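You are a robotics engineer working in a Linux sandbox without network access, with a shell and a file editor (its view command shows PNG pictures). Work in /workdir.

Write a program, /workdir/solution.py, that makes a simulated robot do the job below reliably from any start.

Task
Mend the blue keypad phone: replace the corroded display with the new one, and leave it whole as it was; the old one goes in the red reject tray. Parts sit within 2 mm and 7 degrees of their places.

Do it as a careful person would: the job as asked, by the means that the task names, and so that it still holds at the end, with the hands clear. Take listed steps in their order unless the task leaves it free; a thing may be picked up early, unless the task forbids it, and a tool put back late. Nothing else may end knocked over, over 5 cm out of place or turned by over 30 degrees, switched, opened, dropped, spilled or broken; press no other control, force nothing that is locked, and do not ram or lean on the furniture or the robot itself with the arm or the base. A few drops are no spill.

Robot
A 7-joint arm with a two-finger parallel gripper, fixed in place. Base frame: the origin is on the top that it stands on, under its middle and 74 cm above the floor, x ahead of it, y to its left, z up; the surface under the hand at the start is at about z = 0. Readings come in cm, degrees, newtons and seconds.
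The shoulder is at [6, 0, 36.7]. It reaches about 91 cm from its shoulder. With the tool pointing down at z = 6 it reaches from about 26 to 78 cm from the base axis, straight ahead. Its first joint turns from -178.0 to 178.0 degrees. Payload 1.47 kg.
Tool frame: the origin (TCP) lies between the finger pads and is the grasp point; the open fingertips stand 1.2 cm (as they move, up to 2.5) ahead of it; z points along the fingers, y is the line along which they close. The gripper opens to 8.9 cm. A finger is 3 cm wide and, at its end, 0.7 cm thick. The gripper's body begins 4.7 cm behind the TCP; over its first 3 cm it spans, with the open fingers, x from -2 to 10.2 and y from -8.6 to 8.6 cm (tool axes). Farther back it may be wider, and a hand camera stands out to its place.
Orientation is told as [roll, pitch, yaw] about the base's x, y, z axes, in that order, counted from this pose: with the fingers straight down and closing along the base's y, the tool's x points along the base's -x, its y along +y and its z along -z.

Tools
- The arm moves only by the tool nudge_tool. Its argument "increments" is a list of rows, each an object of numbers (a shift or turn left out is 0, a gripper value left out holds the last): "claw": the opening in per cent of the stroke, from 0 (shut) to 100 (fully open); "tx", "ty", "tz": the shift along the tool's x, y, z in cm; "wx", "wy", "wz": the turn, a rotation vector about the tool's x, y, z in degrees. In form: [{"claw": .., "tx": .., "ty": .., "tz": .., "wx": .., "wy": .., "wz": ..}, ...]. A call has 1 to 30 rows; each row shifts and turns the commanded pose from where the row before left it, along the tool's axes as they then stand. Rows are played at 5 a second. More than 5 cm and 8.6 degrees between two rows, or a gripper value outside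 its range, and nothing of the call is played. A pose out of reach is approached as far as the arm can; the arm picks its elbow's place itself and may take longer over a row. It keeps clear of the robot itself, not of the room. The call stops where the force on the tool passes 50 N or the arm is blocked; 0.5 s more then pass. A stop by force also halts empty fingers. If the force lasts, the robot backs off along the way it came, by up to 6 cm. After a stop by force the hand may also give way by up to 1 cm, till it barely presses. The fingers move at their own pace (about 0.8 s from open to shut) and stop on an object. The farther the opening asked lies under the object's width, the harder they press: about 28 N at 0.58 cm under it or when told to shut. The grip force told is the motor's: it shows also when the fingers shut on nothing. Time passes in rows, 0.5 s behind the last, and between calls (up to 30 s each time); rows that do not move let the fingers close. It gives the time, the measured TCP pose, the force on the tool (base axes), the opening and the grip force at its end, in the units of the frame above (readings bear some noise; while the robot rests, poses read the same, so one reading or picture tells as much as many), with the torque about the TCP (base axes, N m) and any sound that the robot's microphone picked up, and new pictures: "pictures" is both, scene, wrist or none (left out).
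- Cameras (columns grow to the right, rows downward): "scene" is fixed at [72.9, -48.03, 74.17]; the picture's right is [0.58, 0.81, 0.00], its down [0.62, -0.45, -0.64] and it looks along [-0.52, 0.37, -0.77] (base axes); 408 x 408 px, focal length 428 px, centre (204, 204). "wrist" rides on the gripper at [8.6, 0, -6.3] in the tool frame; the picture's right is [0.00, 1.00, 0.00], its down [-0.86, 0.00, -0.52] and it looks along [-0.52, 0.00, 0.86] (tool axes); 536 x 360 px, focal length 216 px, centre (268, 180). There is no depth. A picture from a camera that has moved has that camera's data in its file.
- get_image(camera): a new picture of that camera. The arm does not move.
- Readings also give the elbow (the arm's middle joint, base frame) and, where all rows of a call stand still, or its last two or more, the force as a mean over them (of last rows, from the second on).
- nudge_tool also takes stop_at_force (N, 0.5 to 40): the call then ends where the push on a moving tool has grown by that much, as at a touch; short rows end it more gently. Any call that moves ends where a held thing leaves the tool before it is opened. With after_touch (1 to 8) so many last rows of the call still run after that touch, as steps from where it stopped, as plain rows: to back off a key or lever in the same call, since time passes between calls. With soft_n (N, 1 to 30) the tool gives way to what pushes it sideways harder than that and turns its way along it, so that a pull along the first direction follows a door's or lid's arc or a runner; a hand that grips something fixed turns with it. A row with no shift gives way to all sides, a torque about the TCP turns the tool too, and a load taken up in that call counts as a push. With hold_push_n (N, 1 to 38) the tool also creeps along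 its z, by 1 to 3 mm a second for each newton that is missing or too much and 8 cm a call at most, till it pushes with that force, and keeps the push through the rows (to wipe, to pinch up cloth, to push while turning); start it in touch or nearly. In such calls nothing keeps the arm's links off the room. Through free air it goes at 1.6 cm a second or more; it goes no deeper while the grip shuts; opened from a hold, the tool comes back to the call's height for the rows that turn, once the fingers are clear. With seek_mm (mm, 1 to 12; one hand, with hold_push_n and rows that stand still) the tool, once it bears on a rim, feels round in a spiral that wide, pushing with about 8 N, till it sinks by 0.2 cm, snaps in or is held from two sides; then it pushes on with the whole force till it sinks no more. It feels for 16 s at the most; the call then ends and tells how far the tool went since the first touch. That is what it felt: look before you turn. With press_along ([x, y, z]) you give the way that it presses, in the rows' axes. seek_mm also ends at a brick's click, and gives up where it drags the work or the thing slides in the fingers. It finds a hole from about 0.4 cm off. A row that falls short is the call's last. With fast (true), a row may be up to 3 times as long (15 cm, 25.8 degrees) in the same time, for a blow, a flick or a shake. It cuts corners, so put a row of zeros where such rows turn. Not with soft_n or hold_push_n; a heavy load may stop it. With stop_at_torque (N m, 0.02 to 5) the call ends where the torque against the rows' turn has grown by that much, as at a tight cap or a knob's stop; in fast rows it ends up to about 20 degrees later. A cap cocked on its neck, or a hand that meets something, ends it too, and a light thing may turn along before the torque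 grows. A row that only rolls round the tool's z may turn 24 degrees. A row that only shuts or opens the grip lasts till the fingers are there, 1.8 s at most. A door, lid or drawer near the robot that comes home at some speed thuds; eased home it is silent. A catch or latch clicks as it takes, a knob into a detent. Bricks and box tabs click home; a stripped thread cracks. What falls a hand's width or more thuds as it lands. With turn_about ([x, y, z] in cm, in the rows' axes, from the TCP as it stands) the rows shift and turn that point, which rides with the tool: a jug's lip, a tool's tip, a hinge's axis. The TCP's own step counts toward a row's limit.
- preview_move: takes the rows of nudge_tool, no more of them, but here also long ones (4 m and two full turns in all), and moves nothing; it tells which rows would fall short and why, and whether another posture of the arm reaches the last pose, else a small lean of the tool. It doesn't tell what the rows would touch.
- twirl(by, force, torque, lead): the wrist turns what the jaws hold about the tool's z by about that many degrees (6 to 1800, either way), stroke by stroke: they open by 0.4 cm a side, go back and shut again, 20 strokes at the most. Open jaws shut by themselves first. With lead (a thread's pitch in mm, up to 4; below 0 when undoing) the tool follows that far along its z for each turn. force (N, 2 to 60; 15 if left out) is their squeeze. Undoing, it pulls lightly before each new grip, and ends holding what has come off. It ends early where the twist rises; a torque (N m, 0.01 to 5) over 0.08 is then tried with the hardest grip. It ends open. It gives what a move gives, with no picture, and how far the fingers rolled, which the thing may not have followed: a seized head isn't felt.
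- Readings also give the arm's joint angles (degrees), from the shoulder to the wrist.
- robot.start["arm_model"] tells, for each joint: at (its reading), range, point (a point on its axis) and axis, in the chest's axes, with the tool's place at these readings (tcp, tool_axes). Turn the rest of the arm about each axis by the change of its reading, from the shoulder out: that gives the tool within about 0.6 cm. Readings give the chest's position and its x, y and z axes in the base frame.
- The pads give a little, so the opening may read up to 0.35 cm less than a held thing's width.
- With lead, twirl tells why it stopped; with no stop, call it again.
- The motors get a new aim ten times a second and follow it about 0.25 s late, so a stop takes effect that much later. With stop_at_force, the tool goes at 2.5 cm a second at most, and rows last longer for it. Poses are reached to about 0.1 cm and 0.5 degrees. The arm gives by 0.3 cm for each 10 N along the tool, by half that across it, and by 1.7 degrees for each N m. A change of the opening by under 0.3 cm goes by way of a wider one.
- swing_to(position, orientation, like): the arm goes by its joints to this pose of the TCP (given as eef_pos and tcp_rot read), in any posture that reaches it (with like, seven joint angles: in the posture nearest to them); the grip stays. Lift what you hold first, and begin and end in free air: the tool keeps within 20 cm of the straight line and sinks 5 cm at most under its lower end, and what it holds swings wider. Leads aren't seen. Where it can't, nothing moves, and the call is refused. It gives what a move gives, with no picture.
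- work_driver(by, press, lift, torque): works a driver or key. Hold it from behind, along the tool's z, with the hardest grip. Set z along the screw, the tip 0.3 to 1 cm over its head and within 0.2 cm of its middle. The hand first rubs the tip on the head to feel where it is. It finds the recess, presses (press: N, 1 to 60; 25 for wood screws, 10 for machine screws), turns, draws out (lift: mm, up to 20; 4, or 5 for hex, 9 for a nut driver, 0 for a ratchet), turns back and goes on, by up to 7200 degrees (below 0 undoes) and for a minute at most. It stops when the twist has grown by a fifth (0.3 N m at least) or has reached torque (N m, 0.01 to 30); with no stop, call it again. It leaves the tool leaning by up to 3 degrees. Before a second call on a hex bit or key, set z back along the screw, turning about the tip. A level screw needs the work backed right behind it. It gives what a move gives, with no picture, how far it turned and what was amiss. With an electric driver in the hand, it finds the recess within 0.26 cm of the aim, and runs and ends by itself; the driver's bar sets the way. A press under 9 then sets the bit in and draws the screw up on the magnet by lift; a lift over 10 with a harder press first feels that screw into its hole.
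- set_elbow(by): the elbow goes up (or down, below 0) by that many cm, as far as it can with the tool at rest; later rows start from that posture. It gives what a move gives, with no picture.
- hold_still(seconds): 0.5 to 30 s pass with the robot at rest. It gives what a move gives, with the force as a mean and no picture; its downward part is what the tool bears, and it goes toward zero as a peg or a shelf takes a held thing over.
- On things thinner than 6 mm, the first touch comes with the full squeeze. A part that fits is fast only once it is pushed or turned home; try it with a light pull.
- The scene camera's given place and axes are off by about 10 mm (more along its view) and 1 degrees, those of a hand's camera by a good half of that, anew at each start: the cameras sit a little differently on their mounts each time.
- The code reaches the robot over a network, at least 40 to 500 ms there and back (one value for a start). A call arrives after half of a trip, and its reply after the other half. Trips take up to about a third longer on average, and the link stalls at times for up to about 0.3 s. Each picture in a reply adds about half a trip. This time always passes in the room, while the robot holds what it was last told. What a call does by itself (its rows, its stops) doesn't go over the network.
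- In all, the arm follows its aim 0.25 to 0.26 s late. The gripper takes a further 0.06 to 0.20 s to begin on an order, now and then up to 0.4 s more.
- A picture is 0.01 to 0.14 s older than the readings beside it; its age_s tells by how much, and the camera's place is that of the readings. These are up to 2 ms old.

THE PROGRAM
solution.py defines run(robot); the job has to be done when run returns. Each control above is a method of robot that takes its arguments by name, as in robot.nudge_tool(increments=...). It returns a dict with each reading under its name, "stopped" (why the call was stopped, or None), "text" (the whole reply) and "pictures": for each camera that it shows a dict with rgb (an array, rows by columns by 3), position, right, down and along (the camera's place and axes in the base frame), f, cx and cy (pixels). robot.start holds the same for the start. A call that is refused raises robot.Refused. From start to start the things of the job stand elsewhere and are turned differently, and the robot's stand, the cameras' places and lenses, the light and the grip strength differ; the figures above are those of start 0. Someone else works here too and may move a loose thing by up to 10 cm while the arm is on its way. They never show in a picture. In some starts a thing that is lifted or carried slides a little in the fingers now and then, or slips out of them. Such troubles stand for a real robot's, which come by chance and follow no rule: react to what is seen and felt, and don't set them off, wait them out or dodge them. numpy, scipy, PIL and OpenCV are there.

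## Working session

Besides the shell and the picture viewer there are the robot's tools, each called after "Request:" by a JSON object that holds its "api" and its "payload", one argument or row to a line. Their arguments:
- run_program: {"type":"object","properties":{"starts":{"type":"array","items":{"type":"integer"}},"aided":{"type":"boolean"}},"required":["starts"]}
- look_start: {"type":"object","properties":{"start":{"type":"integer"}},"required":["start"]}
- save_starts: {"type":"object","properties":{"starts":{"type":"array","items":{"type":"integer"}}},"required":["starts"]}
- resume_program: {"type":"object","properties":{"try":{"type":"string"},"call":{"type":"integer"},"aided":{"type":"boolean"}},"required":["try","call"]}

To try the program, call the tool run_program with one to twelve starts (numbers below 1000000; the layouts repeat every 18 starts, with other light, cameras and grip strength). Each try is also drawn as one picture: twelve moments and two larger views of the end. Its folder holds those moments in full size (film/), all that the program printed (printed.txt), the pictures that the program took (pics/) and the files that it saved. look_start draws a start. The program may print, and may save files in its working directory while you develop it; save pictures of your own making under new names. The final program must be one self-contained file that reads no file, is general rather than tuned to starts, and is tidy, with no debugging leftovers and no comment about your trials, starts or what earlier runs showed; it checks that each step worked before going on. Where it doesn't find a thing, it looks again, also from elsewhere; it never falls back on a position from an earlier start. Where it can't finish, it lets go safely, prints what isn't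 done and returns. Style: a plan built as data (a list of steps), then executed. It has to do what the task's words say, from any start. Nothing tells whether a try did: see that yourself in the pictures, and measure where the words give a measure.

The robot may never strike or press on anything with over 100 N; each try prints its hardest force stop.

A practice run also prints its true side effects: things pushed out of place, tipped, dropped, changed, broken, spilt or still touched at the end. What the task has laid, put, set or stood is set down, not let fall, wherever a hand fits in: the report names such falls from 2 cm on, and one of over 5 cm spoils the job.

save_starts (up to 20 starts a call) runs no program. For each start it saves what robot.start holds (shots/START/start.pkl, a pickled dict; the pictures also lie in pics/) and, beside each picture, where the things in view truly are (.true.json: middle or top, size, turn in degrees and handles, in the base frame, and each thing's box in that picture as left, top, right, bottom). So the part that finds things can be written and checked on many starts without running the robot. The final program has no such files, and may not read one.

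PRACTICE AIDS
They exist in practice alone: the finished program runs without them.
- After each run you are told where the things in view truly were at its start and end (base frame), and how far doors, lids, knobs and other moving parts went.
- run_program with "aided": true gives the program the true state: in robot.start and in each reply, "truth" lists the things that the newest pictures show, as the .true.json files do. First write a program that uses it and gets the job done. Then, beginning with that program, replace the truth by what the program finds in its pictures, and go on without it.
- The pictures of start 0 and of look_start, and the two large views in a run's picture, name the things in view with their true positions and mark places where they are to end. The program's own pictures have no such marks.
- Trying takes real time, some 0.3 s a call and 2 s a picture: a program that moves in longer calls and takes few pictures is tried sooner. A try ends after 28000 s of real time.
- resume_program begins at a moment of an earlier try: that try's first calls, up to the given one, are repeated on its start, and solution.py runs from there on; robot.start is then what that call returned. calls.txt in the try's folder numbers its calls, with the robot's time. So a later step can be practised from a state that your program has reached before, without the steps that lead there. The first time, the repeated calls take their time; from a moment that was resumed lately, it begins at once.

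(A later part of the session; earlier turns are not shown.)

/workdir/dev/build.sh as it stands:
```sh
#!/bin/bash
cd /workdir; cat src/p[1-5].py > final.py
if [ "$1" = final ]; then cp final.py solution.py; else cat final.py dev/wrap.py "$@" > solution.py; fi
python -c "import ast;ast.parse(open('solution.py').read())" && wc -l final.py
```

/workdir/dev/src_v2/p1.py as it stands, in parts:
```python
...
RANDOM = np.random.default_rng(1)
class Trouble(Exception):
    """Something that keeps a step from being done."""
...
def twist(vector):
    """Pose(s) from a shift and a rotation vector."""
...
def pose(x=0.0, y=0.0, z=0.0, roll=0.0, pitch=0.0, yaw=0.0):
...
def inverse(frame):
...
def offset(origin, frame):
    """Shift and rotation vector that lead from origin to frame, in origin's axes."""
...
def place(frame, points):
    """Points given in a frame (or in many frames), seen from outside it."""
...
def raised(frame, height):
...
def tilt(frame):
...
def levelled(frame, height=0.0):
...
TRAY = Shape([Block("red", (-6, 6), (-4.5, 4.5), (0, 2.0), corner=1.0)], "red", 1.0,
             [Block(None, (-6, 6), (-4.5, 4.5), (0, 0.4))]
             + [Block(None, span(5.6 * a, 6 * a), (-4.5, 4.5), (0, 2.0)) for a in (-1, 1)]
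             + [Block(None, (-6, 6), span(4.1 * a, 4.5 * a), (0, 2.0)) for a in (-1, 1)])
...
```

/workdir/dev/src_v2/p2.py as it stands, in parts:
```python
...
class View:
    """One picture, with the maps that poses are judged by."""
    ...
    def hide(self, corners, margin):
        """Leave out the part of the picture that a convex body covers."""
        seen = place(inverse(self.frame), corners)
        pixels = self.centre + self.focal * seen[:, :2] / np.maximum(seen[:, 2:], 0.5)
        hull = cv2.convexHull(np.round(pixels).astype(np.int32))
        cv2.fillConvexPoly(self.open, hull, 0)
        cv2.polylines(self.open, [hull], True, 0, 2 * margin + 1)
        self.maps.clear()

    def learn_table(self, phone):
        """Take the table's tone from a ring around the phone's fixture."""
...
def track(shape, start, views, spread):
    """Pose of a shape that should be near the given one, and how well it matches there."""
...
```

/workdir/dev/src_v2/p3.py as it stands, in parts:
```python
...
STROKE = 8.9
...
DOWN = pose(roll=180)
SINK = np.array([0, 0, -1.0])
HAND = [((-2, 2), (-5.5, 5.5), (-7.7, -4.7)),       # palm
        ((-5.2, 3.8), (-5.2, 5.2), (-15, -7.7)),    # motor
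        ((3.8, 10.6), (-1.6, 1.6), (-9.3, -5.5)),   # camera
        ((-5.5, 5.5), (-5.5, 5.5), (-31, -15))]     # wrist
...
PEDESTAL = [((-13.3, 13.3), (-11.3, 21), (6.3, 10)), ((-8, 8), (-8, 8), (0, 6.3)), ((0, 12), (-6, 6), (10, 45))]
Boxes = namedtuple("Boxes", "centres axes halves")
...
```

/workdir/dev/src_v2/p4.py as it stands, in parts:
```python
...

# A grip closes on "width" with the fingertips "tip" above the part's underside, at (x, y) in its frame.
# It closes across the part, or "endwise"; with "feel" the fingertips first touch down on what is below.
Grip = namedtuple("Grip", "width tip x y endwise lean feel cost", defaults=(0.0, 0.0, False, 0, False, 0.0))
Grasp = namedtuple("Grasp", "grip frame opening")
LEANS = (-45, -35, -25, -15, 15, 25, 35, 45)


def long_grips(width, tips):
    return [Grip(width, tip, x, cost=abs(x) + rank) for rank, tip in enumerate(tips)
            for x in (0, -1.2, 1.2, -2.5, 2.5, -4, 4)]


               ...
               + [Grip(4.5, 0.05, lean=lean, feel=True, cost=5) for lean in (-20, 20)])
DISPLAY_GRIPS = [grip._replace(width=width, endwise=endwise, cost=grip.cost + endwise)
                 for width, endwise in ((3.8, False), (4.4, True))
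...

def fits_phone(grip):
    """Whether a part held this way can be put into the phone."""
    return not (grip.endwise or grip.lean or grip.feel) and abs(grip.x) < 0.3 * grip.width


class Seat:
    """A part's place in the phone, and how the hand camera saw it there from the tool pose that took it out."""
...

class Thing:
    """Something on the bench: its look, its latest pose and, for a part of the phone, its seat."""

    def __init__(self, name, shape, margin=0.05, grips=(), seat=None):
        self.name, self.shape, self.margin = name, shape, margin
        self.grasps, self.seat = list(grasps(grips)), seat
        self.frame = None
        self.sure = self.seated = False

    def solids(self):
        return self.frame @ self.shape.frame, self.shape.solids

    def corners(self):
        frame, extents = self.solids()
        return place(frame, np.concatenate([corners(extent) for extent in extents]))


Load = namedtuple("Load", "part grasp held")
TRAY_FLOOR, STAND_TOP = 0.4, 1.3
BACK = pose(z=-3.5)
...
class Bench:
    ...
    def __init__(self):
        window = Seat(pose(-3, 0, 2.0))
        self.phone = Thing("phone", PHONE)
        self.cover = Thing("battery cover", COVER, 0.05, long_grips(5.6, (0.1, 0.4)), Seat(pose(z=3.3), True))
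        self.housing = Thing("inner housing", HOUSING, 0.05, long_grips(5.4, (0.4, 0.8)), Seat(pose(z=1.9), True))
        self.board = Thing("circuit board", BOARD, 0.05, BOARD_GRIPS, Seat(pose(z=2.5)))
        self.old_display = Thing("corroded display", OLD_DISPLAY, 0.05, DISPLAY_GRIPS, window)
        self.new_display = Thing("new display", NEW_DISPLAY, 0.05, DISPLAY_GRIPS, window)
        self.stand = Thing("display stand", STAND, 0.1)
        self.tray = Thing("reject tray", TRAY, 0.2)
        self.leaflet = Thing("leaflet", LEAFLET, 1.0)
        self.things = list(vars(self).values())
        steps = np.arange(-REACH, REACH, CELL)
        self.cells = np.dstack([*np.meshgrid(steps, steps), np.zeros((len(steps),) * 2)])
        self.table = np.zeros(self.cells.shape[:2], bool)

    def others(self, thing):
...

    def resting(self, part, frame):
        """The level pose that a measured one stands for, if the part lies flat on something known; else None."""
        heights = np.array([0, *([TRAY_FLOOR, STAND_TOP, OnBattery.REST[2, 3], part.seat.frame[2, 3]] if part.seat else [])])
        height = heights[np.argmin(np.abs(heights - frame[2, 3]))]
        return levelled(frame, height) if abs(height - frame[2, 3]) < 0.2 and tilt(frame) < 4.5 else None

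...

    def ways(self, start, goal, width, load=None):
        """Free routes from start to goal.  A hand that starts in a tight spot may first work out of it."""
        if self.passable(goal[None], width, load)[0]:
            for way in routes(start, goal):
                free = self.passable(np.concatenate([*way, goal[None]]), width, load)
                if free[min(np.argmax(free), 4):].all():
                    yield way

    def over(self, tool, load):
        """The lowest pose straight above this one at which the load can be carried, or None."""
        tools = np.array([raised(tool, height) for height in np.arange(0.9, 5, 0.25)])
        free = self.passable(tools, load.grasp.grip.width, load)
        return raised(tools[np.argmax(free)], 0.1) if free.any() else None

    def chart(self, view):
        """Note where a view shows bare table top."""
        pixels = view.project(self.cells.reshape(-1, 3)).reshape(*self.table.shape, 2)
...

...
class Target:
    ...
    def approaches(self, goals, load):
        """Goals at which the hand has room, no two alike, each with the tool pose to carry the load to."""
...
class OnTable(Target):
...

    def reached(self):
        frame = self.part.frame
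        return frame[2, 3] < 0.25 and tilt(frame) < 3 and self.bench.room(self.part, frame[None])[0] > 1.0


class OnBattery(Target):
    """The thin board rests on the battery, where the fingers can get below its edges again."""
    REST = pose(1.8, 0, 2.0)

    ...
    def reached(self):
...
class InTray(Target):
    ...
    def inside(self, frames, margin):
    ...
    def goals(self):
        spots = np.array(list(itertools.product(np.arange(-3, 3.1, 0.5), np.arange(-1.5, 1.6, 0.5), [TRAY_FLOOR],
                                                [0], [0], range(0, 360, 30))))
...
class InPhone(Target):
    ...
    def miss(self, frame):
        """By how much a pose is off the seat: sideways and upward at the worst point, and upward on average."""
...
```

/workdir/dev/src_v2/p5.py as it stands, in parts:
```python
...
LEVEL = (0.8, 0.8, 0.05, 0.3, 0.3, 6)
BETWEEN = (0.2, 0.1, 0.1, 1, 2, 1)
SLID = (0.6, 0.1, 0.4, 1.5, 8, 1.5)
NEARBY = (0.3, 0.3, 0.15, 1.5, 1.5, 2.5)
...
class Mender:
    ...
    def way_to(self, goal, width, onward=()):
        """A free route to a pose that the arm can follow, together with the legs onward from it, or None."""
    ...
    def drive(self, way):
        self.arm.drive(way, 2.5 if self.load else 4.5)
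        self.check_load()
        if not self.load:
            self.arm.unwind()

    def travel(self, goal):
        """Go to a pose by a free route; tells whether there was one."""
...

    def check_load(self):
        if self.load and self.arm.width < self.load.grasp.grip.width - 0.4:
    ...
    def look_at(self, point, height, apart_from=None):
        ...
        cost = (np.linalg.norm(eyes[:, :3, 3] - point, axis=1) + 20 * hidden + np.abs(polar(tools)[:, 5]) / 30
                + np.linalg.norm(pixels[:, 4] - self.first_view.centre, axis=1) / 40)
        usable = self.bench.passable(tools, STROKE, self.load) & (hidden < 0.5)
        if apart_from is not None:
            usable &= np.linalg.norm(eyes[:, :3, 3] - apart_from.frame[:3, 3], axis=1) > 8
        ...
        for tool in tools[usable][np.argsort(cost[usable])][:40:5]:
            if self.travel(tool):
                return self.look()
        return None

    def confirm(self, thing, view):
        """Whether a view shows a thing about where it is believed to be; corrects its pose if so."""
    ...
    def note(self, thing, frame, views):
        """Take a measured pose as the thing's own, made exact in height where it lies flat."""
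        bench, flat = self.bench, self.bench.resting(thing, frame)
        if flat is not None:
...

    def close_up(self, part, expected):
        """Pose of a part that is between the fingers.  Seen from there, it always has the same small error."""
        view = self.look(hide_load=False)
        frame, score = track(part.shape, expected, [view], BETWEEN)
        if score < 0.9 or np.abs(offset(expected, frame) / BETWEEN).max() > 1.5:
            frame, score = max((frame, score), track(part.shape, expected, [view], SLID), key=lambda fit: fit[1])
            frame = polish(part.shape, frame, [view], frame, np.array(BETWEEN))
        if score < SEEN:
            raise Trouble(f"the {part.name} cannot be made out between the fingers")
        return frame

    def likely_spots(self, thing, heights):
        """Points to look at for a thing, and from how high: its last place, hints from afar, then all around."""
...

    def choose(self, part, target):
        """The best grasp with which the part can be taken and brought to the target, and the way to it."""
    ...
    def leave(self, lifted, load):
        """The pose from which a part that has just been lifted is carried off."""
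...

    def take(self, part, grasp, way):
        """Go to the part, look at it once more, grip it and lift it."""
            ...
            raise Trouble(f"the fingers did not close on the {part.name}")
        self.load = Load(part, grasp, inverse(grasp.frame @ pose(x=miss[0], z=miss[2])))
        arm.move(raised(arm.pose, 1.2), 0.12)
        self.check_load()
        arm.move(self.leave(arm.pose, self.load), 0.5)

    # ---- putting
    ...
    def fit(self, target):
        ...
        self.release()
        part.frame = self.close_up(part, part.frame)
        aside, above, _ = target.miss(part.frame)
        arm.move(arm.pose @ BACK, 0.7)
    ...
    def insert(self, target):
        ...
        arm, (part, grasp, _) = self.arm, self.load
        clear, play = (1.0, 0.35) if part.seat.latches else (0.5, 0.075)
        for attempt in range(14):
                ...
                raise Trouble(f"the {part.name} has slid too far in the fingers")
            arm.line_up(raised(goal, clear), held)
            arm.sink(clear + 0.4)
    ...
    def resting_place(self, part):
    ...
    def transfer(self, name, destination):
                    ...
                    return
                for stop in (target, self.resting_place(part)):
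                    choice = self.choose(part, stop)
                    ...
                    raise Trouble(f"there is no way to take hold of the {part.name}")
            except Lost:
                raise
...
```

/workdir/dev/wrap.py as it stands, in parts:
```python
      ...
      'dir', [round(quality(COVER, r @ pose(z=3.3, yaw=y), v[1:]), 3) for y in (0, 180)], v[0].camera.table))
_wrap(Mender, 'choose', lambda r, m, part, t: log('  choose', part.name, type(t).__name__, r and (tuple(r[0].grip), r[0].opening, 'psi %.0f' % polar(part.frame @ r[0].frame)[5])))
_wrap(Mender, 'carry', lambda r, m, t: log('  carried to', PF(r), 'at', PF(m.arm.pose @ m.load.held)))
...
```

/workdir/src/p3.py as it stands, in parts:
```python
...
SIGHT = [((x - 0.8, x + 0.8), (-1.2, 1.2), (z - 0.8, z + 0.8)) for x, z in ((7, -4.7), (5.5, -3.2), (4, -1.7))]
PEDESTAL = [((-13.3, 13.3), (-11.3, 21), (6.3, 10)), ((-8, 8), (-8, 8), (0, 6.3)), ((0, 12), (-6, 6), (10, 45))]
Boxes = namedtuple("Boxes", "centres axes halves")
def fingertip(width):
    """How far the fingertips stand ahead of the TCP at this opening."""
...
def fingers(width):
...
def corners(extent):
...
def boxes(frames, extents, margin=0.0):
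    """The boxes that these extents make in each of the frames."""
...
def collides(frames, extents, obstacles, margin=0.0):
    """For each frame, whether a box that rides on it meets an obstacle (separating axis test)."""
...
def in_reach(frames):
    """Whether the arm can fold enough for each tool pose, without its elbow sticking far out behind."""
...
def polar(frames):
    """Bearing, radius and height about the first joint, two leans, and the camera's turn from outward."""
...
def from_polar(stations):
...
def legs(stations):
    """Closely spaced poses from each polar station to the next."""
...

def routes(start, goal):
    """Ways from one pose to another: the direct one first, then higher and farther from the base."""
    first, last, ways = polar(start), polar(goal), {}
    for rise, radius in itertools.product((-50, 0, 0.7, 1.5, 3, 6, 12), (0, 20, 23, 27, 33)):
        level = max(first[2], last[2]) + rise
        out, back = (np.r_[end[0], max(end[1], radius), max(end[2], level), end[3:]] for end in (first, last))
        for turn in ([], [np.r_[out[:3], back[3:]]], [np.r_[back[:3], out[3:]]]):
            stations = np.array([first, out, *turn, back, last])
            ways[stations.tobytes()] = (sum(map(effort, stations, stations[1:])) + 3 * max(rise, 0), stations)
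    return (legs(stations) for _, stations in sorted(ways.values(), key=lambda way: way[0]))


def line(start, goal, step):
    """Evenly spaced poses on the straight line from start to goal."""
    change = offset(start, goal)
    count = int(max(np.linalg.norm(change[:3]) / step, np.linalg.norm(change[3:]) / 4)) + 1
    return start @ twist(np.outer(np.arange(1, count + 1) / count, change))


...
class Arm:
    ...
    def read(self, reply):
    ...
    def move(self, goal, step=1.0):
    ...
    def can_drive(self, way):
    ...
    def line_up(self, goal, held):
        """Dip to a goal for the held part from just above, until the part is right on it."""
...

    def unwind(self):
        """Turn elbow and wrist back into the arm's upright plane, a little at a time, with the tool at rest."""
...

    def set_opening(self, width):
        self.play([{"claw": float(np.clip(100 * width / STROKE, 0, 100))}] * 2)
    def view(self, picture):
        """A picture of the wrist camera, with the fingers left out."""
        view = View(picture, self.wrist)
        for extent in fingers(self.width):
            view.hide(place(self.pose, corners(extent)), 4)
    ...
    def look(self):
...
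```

```bash
cd /workdir && python - <<'E'
def sub(path, old, new, count=1):
    s=open(path).read()
    assert s.count(old)>=1, (path, old)
    assert count!=1 or s.count(old)==1, (path, old, s.count(old))
    open(path,'w').write(s.replace(old,new))
def between(path, a, b, new):
    s=open(path).read(); i=s.index(a); j=s.index(b,i)
    open(path,'w').write(s[:i]+new+s[j:])
open('dev/ed.py','w').write('''
def sub(path, old, new, count=1):
    path='/workdir/src/'+path+'.py'; s=open(path).read()
    assert s.count(old)==count, (path, old, s.count(old))
    open(path,'w').write(s.replace(old,new))
def between(path, a, b, new):
    path='/workdir/src/'+path+'.py'; s=open(path).read(); assert s.count(a)==1,(a,s.count(a)); i=s.index(a); j=s.index(b,i) if b else len(s)
    open(path,'w').write(s[:i]+new+s[j:])
''')
E
cd dev && python - <<'E'
from ed import *
# ---- p2: proper clipping for hidden bodies
between('p2','''        seen = place(inverse(self.frame), corners)
''','''        cv2.fillConvexPoly(self.open, hull, 0)''','''        seen = place(inverse(self.frame), corners)
        ahead, behind = seen[seen[:, 2] > 0.5, None], seen[seen[:, 2] <= 0.5]
        if not len(ahead):
            return
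        cuts = ahead + (behind - ahead) * ((0.5 - ahead[..., 2]) / (behind - ahead)[..., 2])[..., None]
        seen = np.concatenate([ahead[:, 0], cuts.reshape(-1, 3)])
        hull = cv2.convexHull(np.round(self.centre + self.focal * seen[:, :2] / seen[:, 2:]).astype(np.int32))
''')
# ---- p3
between('p3','SIGHT = ','PEDESTAL =','')
between('p3','def routes(','def line(','''def routes(start, goal):
    """Ways from one pose to another: the direct one, then higher and farther from the base, then random detours."""
    first, last, ways = polar(start), polar(goal), {}
    for rise, radius in itertools.product((-50, 0, 0.7, 1.5, 3, 6, 12), (0, 20, 23, 27, 33)):
        level = max(first[2], last[2]) + rise
        out, back = (np.r_[end[0], max(end[1], radius), max(end[2], level), end[3:]] for end in (first, last))
        for turn in ([], [np.r_[out[:3], back[3:]]], [np.r_[back[:3], out[3:]]]):
            stations = np.array([first, out, *turn, back, last])
            ways[stations.tobytes()] = (0, 3 * max(rise, 0), stations)
    for _ in range(400):
        shares = np.sort(RANDOM.uniform(size=(2, 6)), axis=0)
        stops = first + shares * (last - first) + RANDOM.normal(size=(2, 6)) * [8, 4, 2, 10, 10, 15] + [0, 2, 1, 0, 0, 0]
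        ways[stops.tobytes()] = (15, 3 * max(0, stops[:, 2].max() - max(first[2], last[2])), np.r_[[first], stops, [last]])
    ranked = sorted(ways.values(), key=lambda way: way[0] + way[1] + sum(map(effort, way[2], way[2][1:])))
    return (legs(stations) for *_, stations in ranked)


''')
between('p3','    def unwind(self):','    def set_opening','''    def is_wound(self):
        """Whether elbow or wrist have wandered far out of the arm's upright plane."""
        return np.abs(self.joints[[2, 4]]).max() > 40

    def straighten(self):
        """Swing them back into it; the tool ends where it began."""
        bearing, *_, turn = polar(self.pose)
        angles = Rotation.from_matrix((self.pose @ pose(pitch=180))[:3, :3]).as_euler("xyz", degrees=True)
        with contextlib.suppress(self.robot.Refused):
            self.read(self.robot.swing_to(position=self.pose[:3, 3].tolist(), orientation=angles.tolist(),
                                          like=[float(bearing), 0, 0, 160, 0, 20, -float(turn)]))

''')
sub('p3','''        """A picture of the wrist camera, with the fingers left out."""
        view = View(picture, self.wrist)
''','''        """A picture of the wrist camera, with the fingers and the robot's own platform left out."""
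        view = View(picture, self.wrist)
        view.hide(corners(PEDESTAL[0]), 2)
''')
# ---- p4
between('p4','# A grip closes on','def long_grips','''# A grip closes on "width" with the fingertips "tip" above the part's underside, at (x, y) in its frame.
# It closes across the part, or "endwise".  The hand may "lean" about the line of closing, or stand "skew" so that
# the part turns as the fingers close.  With "feel" the fingertips first touch down on what is below.
Grip = namedtuple("Grip", "width tip x y endwise lean skew feel cost", defaults=(0.0, 0.0, False, 0, 0, False, 0.0))
# A grasp adds the tool's pose in the part's frame, the part's pose in the tool's once held, and the opening.
Grasp = namedtuple("Grasp", "grip frame held opening")


''')
between('p4','DISPLAY_GRIPS = ','def fits_phone','''DISPLAY_GRIPS = [Grip(width, tip, x, 0, endwise, lean, skew, False,
                      endwise + abs(x) + 2 * rank + abs(skew) / 4 + (1 + abs(lean) / 15 if lean else 0))
                 for width, endwise in ((3.8, False), (4.4, True))
                 for lean in (0, *range(-50, -5, 5), *range(10, 55, 5))
                 for rank, tip in enumerate((-0.45, 0.08) if lean else (0.15, 0.3))
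                 for x in (0, -0.8, 0.8, -1.5, 1.5) for skew in (0, -8, 8)]


def grasps(grips):
    """Grasps for each grip, from either end and with a wide or narrow opening, sorted by width and opening."""
    groups = {}
    for grip, side, play in itertools.product(grips, (0, 180), (1.0, 0.5)):
        anchor = 1.5 * np.clip(grip.lean / 45, -1, 1)
        height = grip.tip + (1.5 - abs(anchor)) * np.sin(np.radians(abs(grip.lean)))
        spot = pose(yaw=90 * grip.endwise) @ pose(grip.x, grip.y, height, yaw=side)
        hand = pose(pitch=grip.lean) @ DOWN @ pose(x=-anchor, z=-fingertip(grip.width))
        grasp = Grasp(grip._replace(cost=grip.cost + 2 * (1 - play)), spot @ pose(yaw=grip.skew) @ hand,
                      inverse(spot @ hand), grip.width + play + abs(grip.skew) / 30)
        groups.setdefault((grip.width, grasp.opening), []).append(grasp)
    return groups


''')
sub('p4','return not (grip.endwise or grip.lean or grip.feel)','return not (grip.endwise or grip.lean or grip.skew or grip.feel)')
between('p4','class Thing:','    def solids(self)','''class Thing:
    """Something on the bench: its look, its latest pose, the heights at which it may lie flat, and its seat."""

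    def __init__(self, name, shape, margin=0.05, grips=(), seat=None, levels=()):
        self.name, self.shape, self.margin = name, shape, margin
        self.grasps, self.seat = grasps(grips), seat
        self.levels = np.array([0, *levels, *([seat.frame[2, 3]] if seat else [])])
        self.frame = None
        self.sure = self.seated = False

    def resting(self, frame):
        """The level pose that a measured one stands for, if the thing lies flat on something known; else None."""
        height = self.levels[np.argmin(np.abs(self.levels - frame[2, 3]))]
        return levelled(frame, height) if abs(height - frame[2, 3]) < 0.2 and tilt(frame) < 4.5 else None

''')
sub('p4','TRAY_FLOOR, STAND_TOP = 0.4, 1.3','TRAY_FLOOR, STAND_TOP, BATTERY_TOP = 0.4, 1.27, 2.0')
sub('p4','BOARD_GRIPS, Seat(pose(z=2.5)))','BOARD_GRIPS, Seat(pose(z=2.5)), [BATTERY_TOP])')
sub('p4','OLD_DISPLAY, 0.05, DISPLAY_GRIPS, window)','OLD_DISPLAY, 0.05, DISPLAY_GRIPS, window, [TRAY_FLOOR])')
sub('p4','NEW_DISPLAY, 0.05, DISPLAY_GRIPS, window)','NEW_DISPLAY, 0.05, DISPLAY_GRIPS, window, [STAND_TOP])')
sub('p4','Thing("reject tray", TRAY, 0.2)','Thing("reject tray", TRAY, 0.3)')
sub('p4','REST = pose(1.8, 0, 2.0)','REST = pose(1.8, 0, BATTERY_TOP)')
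between('p4','    def resting(self, part, frame):','    def ways(self','''    def obstacles(self, skip=None, floor=0.0, margin=0.0):
        groups = [boxes(np.eye(4), PEDESTAL, max(margin, 0.3)),
                  boxes(np.eye(4), [((-200, 200), (-200, 200), (-10, floor))])]
        groups += [boxes(*thing.solids(), max(margin, thing.margin)) for thing in self.others(skip)]
        return Boxes(*map(np.concatenate, zip(*groups)))

    def has_room(self, tools, part, *widths):
        """For each tool pose, whether the hand can be there with its fingers at these openings."""
        hand = HAND + [extent for width in widths for extent in fingers(width)]
        return in_reach(tools) & ~collides(tools, hand, self.obstacles(part))

    def passable(self, tools, width, load):
        """For each tool pose, whether hand and load pass well clear of everything, and above all loose things."""
        obstacles = self.obstacles(load and load.part, CRUISE, 0.35)
        blocked = collides(tools, HAND + fingers(width), obstacles)
        if load:
            blocked |= collides(tools @ load.held, load.part.shape.solids, obstacles)
        return in_reach(tools) & ~blocked

    def free_grasps(self, part):
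        """The grasps for which the hand has room on its way in, each with its cost."""
        for (width, opening), group in part.grasps.items():
            tools = part.frame @ np.array([grasp.frame for grasp in group])
            free = np.flatnonzero(self.has_room(tools, part, width, opening))
            for back in (3.5, 2.2, 1.0):
                free = free[self.has_room(tools[free] @ pose(z=-back), part, opening)] if len(free) else free
            if len(free):
                bulk = HAND + [extent for extent in fingers(opening) if extent[2][1] < 0]
                tight = sum(1.0 * collides(tools[free], bulk, self.obstacles(part), gap) for gap in (0.3, 0.6, 1.0))
                costs = tight + np.abs(polar(tools[free])[:, 5]) / 60
                yield from ((group[index].grip.cost + cost, group[index]) for index, cost in zip(free, costs))

''')
between('p4','    def over(self, tool, load):','    def chart(','''    def over(self, tool, load, way_in=SINK):
        """The nearest pose back along the way in at which the load can be carried, or None."""
        tools = twist(np.outer(np.arange(1.0, 5, 0.1), [*-way_in, 0, 0, 0])) @ tool
        free = np.flatnonzero(self.passable(tools, load.grasp.grip.width, load))
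        return tools[free[1]] if len(free) > 1 else None

''')
between('p4','''        spots = np.array(list(itertools.product(np.arange(-3, 3.1, 0.5)''','    def reached(self):\n        return self.inside','''        """Poses near the tray's middle first.  Tipped onto one end, the part can go where the hand must lean."""
        spots = np.array(list(itertools.product(np.arange(-3, 3.1, 0.75), np.arange(-1.5, 1.6, 0.75), [0],
                                                [0], [0], range(0, 360, 30))))
        tips = np.array([0, -10, 10, -20, 20, -30, 30])
        rests = np.array([pose(z=TRAY_FLOOR + 2.2 * np.sin(np.radians(abs(tip))), pitch=tip) for tip in tips])
        level = self.base.frame @ twist(spots)
        turn = np.degrees(np.arccos(np.clip(level[:, :3, 0] @ self.part.frame[:3, 0], -1, 1)))
        cost = (np.hypot(*spots[:, :2].T) + turn / 60)[:, None] + np.abs(tips) / 8
        usable = self.inside(level, 0.7)
        return (level[usable, None] @ rests).reshape(-1, 4, 4)[np.argsort(cost[usable].ravel())]

''')
# ---- p5
sub('p5','''BETWEEN = (0.2, 0.1, 0.1, 1, 2, 1)
''','''BETWEEN = (0.2, 0.1, 0.01, 0.1, 0.1, 1)
''')
between('p5','''        self.check_load()
        if not self.load:
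            self.arm.unwind()''','    def travel(','''        self.check_load()

''')
sub('p5','''    def check_load(self):''','''    def regroup(self, bearing):
        """Take the empty hand up into free air, at this bearing if it can get there, and straighten the arm."""
        now = polar(self.arm.pose)
        for station in ([bearing, 31, 32, 0, 0, 0], [now[0], 31, 32, 0, 0, now[5]], now + [0, 3, 16, 0, 0, 0]):
            if self.travel(from_polar(np.array(station))):
                return self.arm.straighten()

    def unwind(self):
        if self.arm.is_wound() and not self.load:
            self.regroup(polar(self.arm.pose)[0])

    def check_load(self):''')
sub('p5','''        if not self.load:
            self.arm.set_opening(STROKE)
        for tool in tools''','''        self.unwind()
        for tool in tools''')
sub('p5','''                + np.linalg.norm(pixels[:, 4] - self.first_view.centre, axis=1) / 40)
        usable = self.bench.passable(tools, STROKE, self.load) & (hidden < 0.5)''','''                + np.linalg.norm(pixels[:, 4] - self.first_view.centre, axis=1) / 40
                + 2 * np.maximum(0, 24 - polar(tools)[:, 1]))
        usable = self.bench.passable(tools, STROKE, self.load) & (hidden < 0.5)''')
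sub('p5','''            if self.travel(tool):
                return self.look()
        return None''','''            if self.travel(tool):
                if not self.load:
                    self.arm.set_opening(STROKE)
                return self.look()
        return None''')
sub('p5','bench, flat = self.bench, self.bench.resting(thing, frame)','bench, flat = self.bench, thing.resting(frame)')
between('p5','    def close_up(','    def likely_spots','''    def close_up(self, part, expected):
        """Pose of a part between the fingers.  Its expected height and tilt stand unless it has plainly slid."""
        view = self.look(hide_load=False)
        frame, score = track(part.shape, expected, [view], BETWEEN)
        slid, slid_score = track(part.shape, frame, [view], SLID)
        if slid_score > score and np.abs(offset(expected, slid)[2:5] / [0.17, 2, 2.5]).max() > 1:
            frame, score = slid, slid_score
        if score < SEEN:
            raise Trouble(f"the {part.name} cannot be made out between the fingers")
        return frame

''')
between('p5','    def choose(self, part, target):','    def take(self','''    def options(self, part, target):
        """Grasps that might do, best first, each with the place to bring the part to: the target or a halfway stop."""
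        options, halfway = [], self.resting_place(part)
        for cost, grasp in self.bench.free_grasps(part):
            tool = self.bench.phone.frame @ part.seat.frame @ grasp.frame
            if part.seated:
                cost += 10 * (abs(polar(tool)[5]) > 110) + 20 * (not fits_phone(grasp.grip))
            if not target.exact or (fits_phone(grasp.grip) and tool[:3, 0] @ part.seat.tool[:3, 0] > 0):
                options.append((cost, grasp, target))
            if type(halfway) is not type(target):
                options.append((cost + 7, grasp, halfway))
        return [option[1:] for option in sorted(options, key=lambda option: option[0])]

    def choose(self, part, target):
        """The best grasp and stop with which the part can be taken and brought on, and the way to it; or None."""
        bench, arm, goals, tries = self.bench, self.arm, {}, 0
        for grasp, stop in self.options(part, target):
            tool, load = part.frame @ grasp.frame, Load(part, grasp, grasp.held)
            clear = bench.over(tool, load, tool[:3, 2])
            if clear is None or not bench.passable((tool @ BACK)[None], grasp.opening, None)[0]:
                continue
            if stop not in goals:
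                goals[stop] = stop.goals()
            places = list(itertools.islice(stop.approaches(goals[stop], load), 4))
            if not places:
                continue
            if abs(arm.width - grasp.opening) > 0.3:
                arm.set_opening(grasp.opening)
            there_and_back = [tool[None], clear[None]]
            way = self.way_to(tool @ BACK, grasp.opening, there_and_back)
            for goal, over in places if way is not None else ():
                carry = next(bench.ways(clear, over, grasp.grip.width, load), None)
                if carry is not None and arm.can_drive([*way, clear[None], *carry, (goal @ inverse(grasp.held))[None]]):
                    return grasp, way, stop
            tries += 1
            if tries == 30:
                break
        return None

''')
sub('p5','''        self.load = Load(part, grasp, inverse(grasp.frame @ pose(x=miss[0], z=miss[2])))
        arm.move(raised(arm.pose, 1.2), 0.12)
        self.check_load()
        arm.move(self.leave(arm.pose, self.load), 0.5)
''','''        self.load = Load(part, grasp, pose(x=-miss[0], z=-miss[2]) @ grasp.held)
        clear = self.bench.over(arm.pose, self.load, tool[:3, 2])
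        arm.move(arm.pose @ pose(z=-1.0), 0.12)
        self.check_load()
        if clear is not None:
            arm.move(clear, 0.5)
''')
between('p5','''                for stop in (target, self.resting_place(part)):''','            except Lost:','''                self.unwind()
                choice = self.choose(part, target)
                if choice is None:
                    self.regroup(polar(part.frame @ DOWN)[0])
                    choice = self.choose(part, target)
                if choice is None:
                    part.sure = False
                    raise Trouble(f"there is no way to take hold of the {part.name}")
                grasp, way, stop = choice
                self.take(part, grasp, way)
                (self.fit if stop.exact else self.put)(stop)
''')
sub('p5','''        part.frame = self.close_up(part, part.frame)
        aside, above, _ = target.miss(part.frame)''','''        part.frame = self.close_up(part, part.seat.seen)
        aside, above, _ = target.miss(part.frame)''')
between('p5','''        clear, play = (1.0, 0.35)''','''            arm.line_up(''','''        clear, play = (1.0, 0.35) if part.seat.latches else (0.5, 0.07)
        for attempt in range(12):
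            held = inverse(arm.pose) @ self.close_up(part, arm.pose @ self.load.held)
            self.load = Load(part, grasp, held)
            spiral = 0.045 * np.sqrt(attempt) * np.exp(2.4j * attempt)
            goal = part.seat.seen @ pose(spiral.real, spiral.imag)
            tool = raised(goal @ inverse(held), 0.15)
            if not self.bench.has_room(tool[None], part, grasp.grip.width, grasp.opening)[0]:
                raise Trouble(f"the {part.name} has slid too far in the fingers")
''')
E
cd .. && sed -i "s/'psi %.0f' % polar(part.frame @ r\[0\].frame)\[5\])/'psi %.0f' % polar(part.frame @ r[0].frame)[5], type(r[2]).__name__)/" dev/wrap.py && dev/build.sh && awk 'length>120{print FILENAME": "FNR": "length}' src/*.py
```

```text
1463 final.py
src/p3.py: 112: 121
src/p3.py: 113: 123
```

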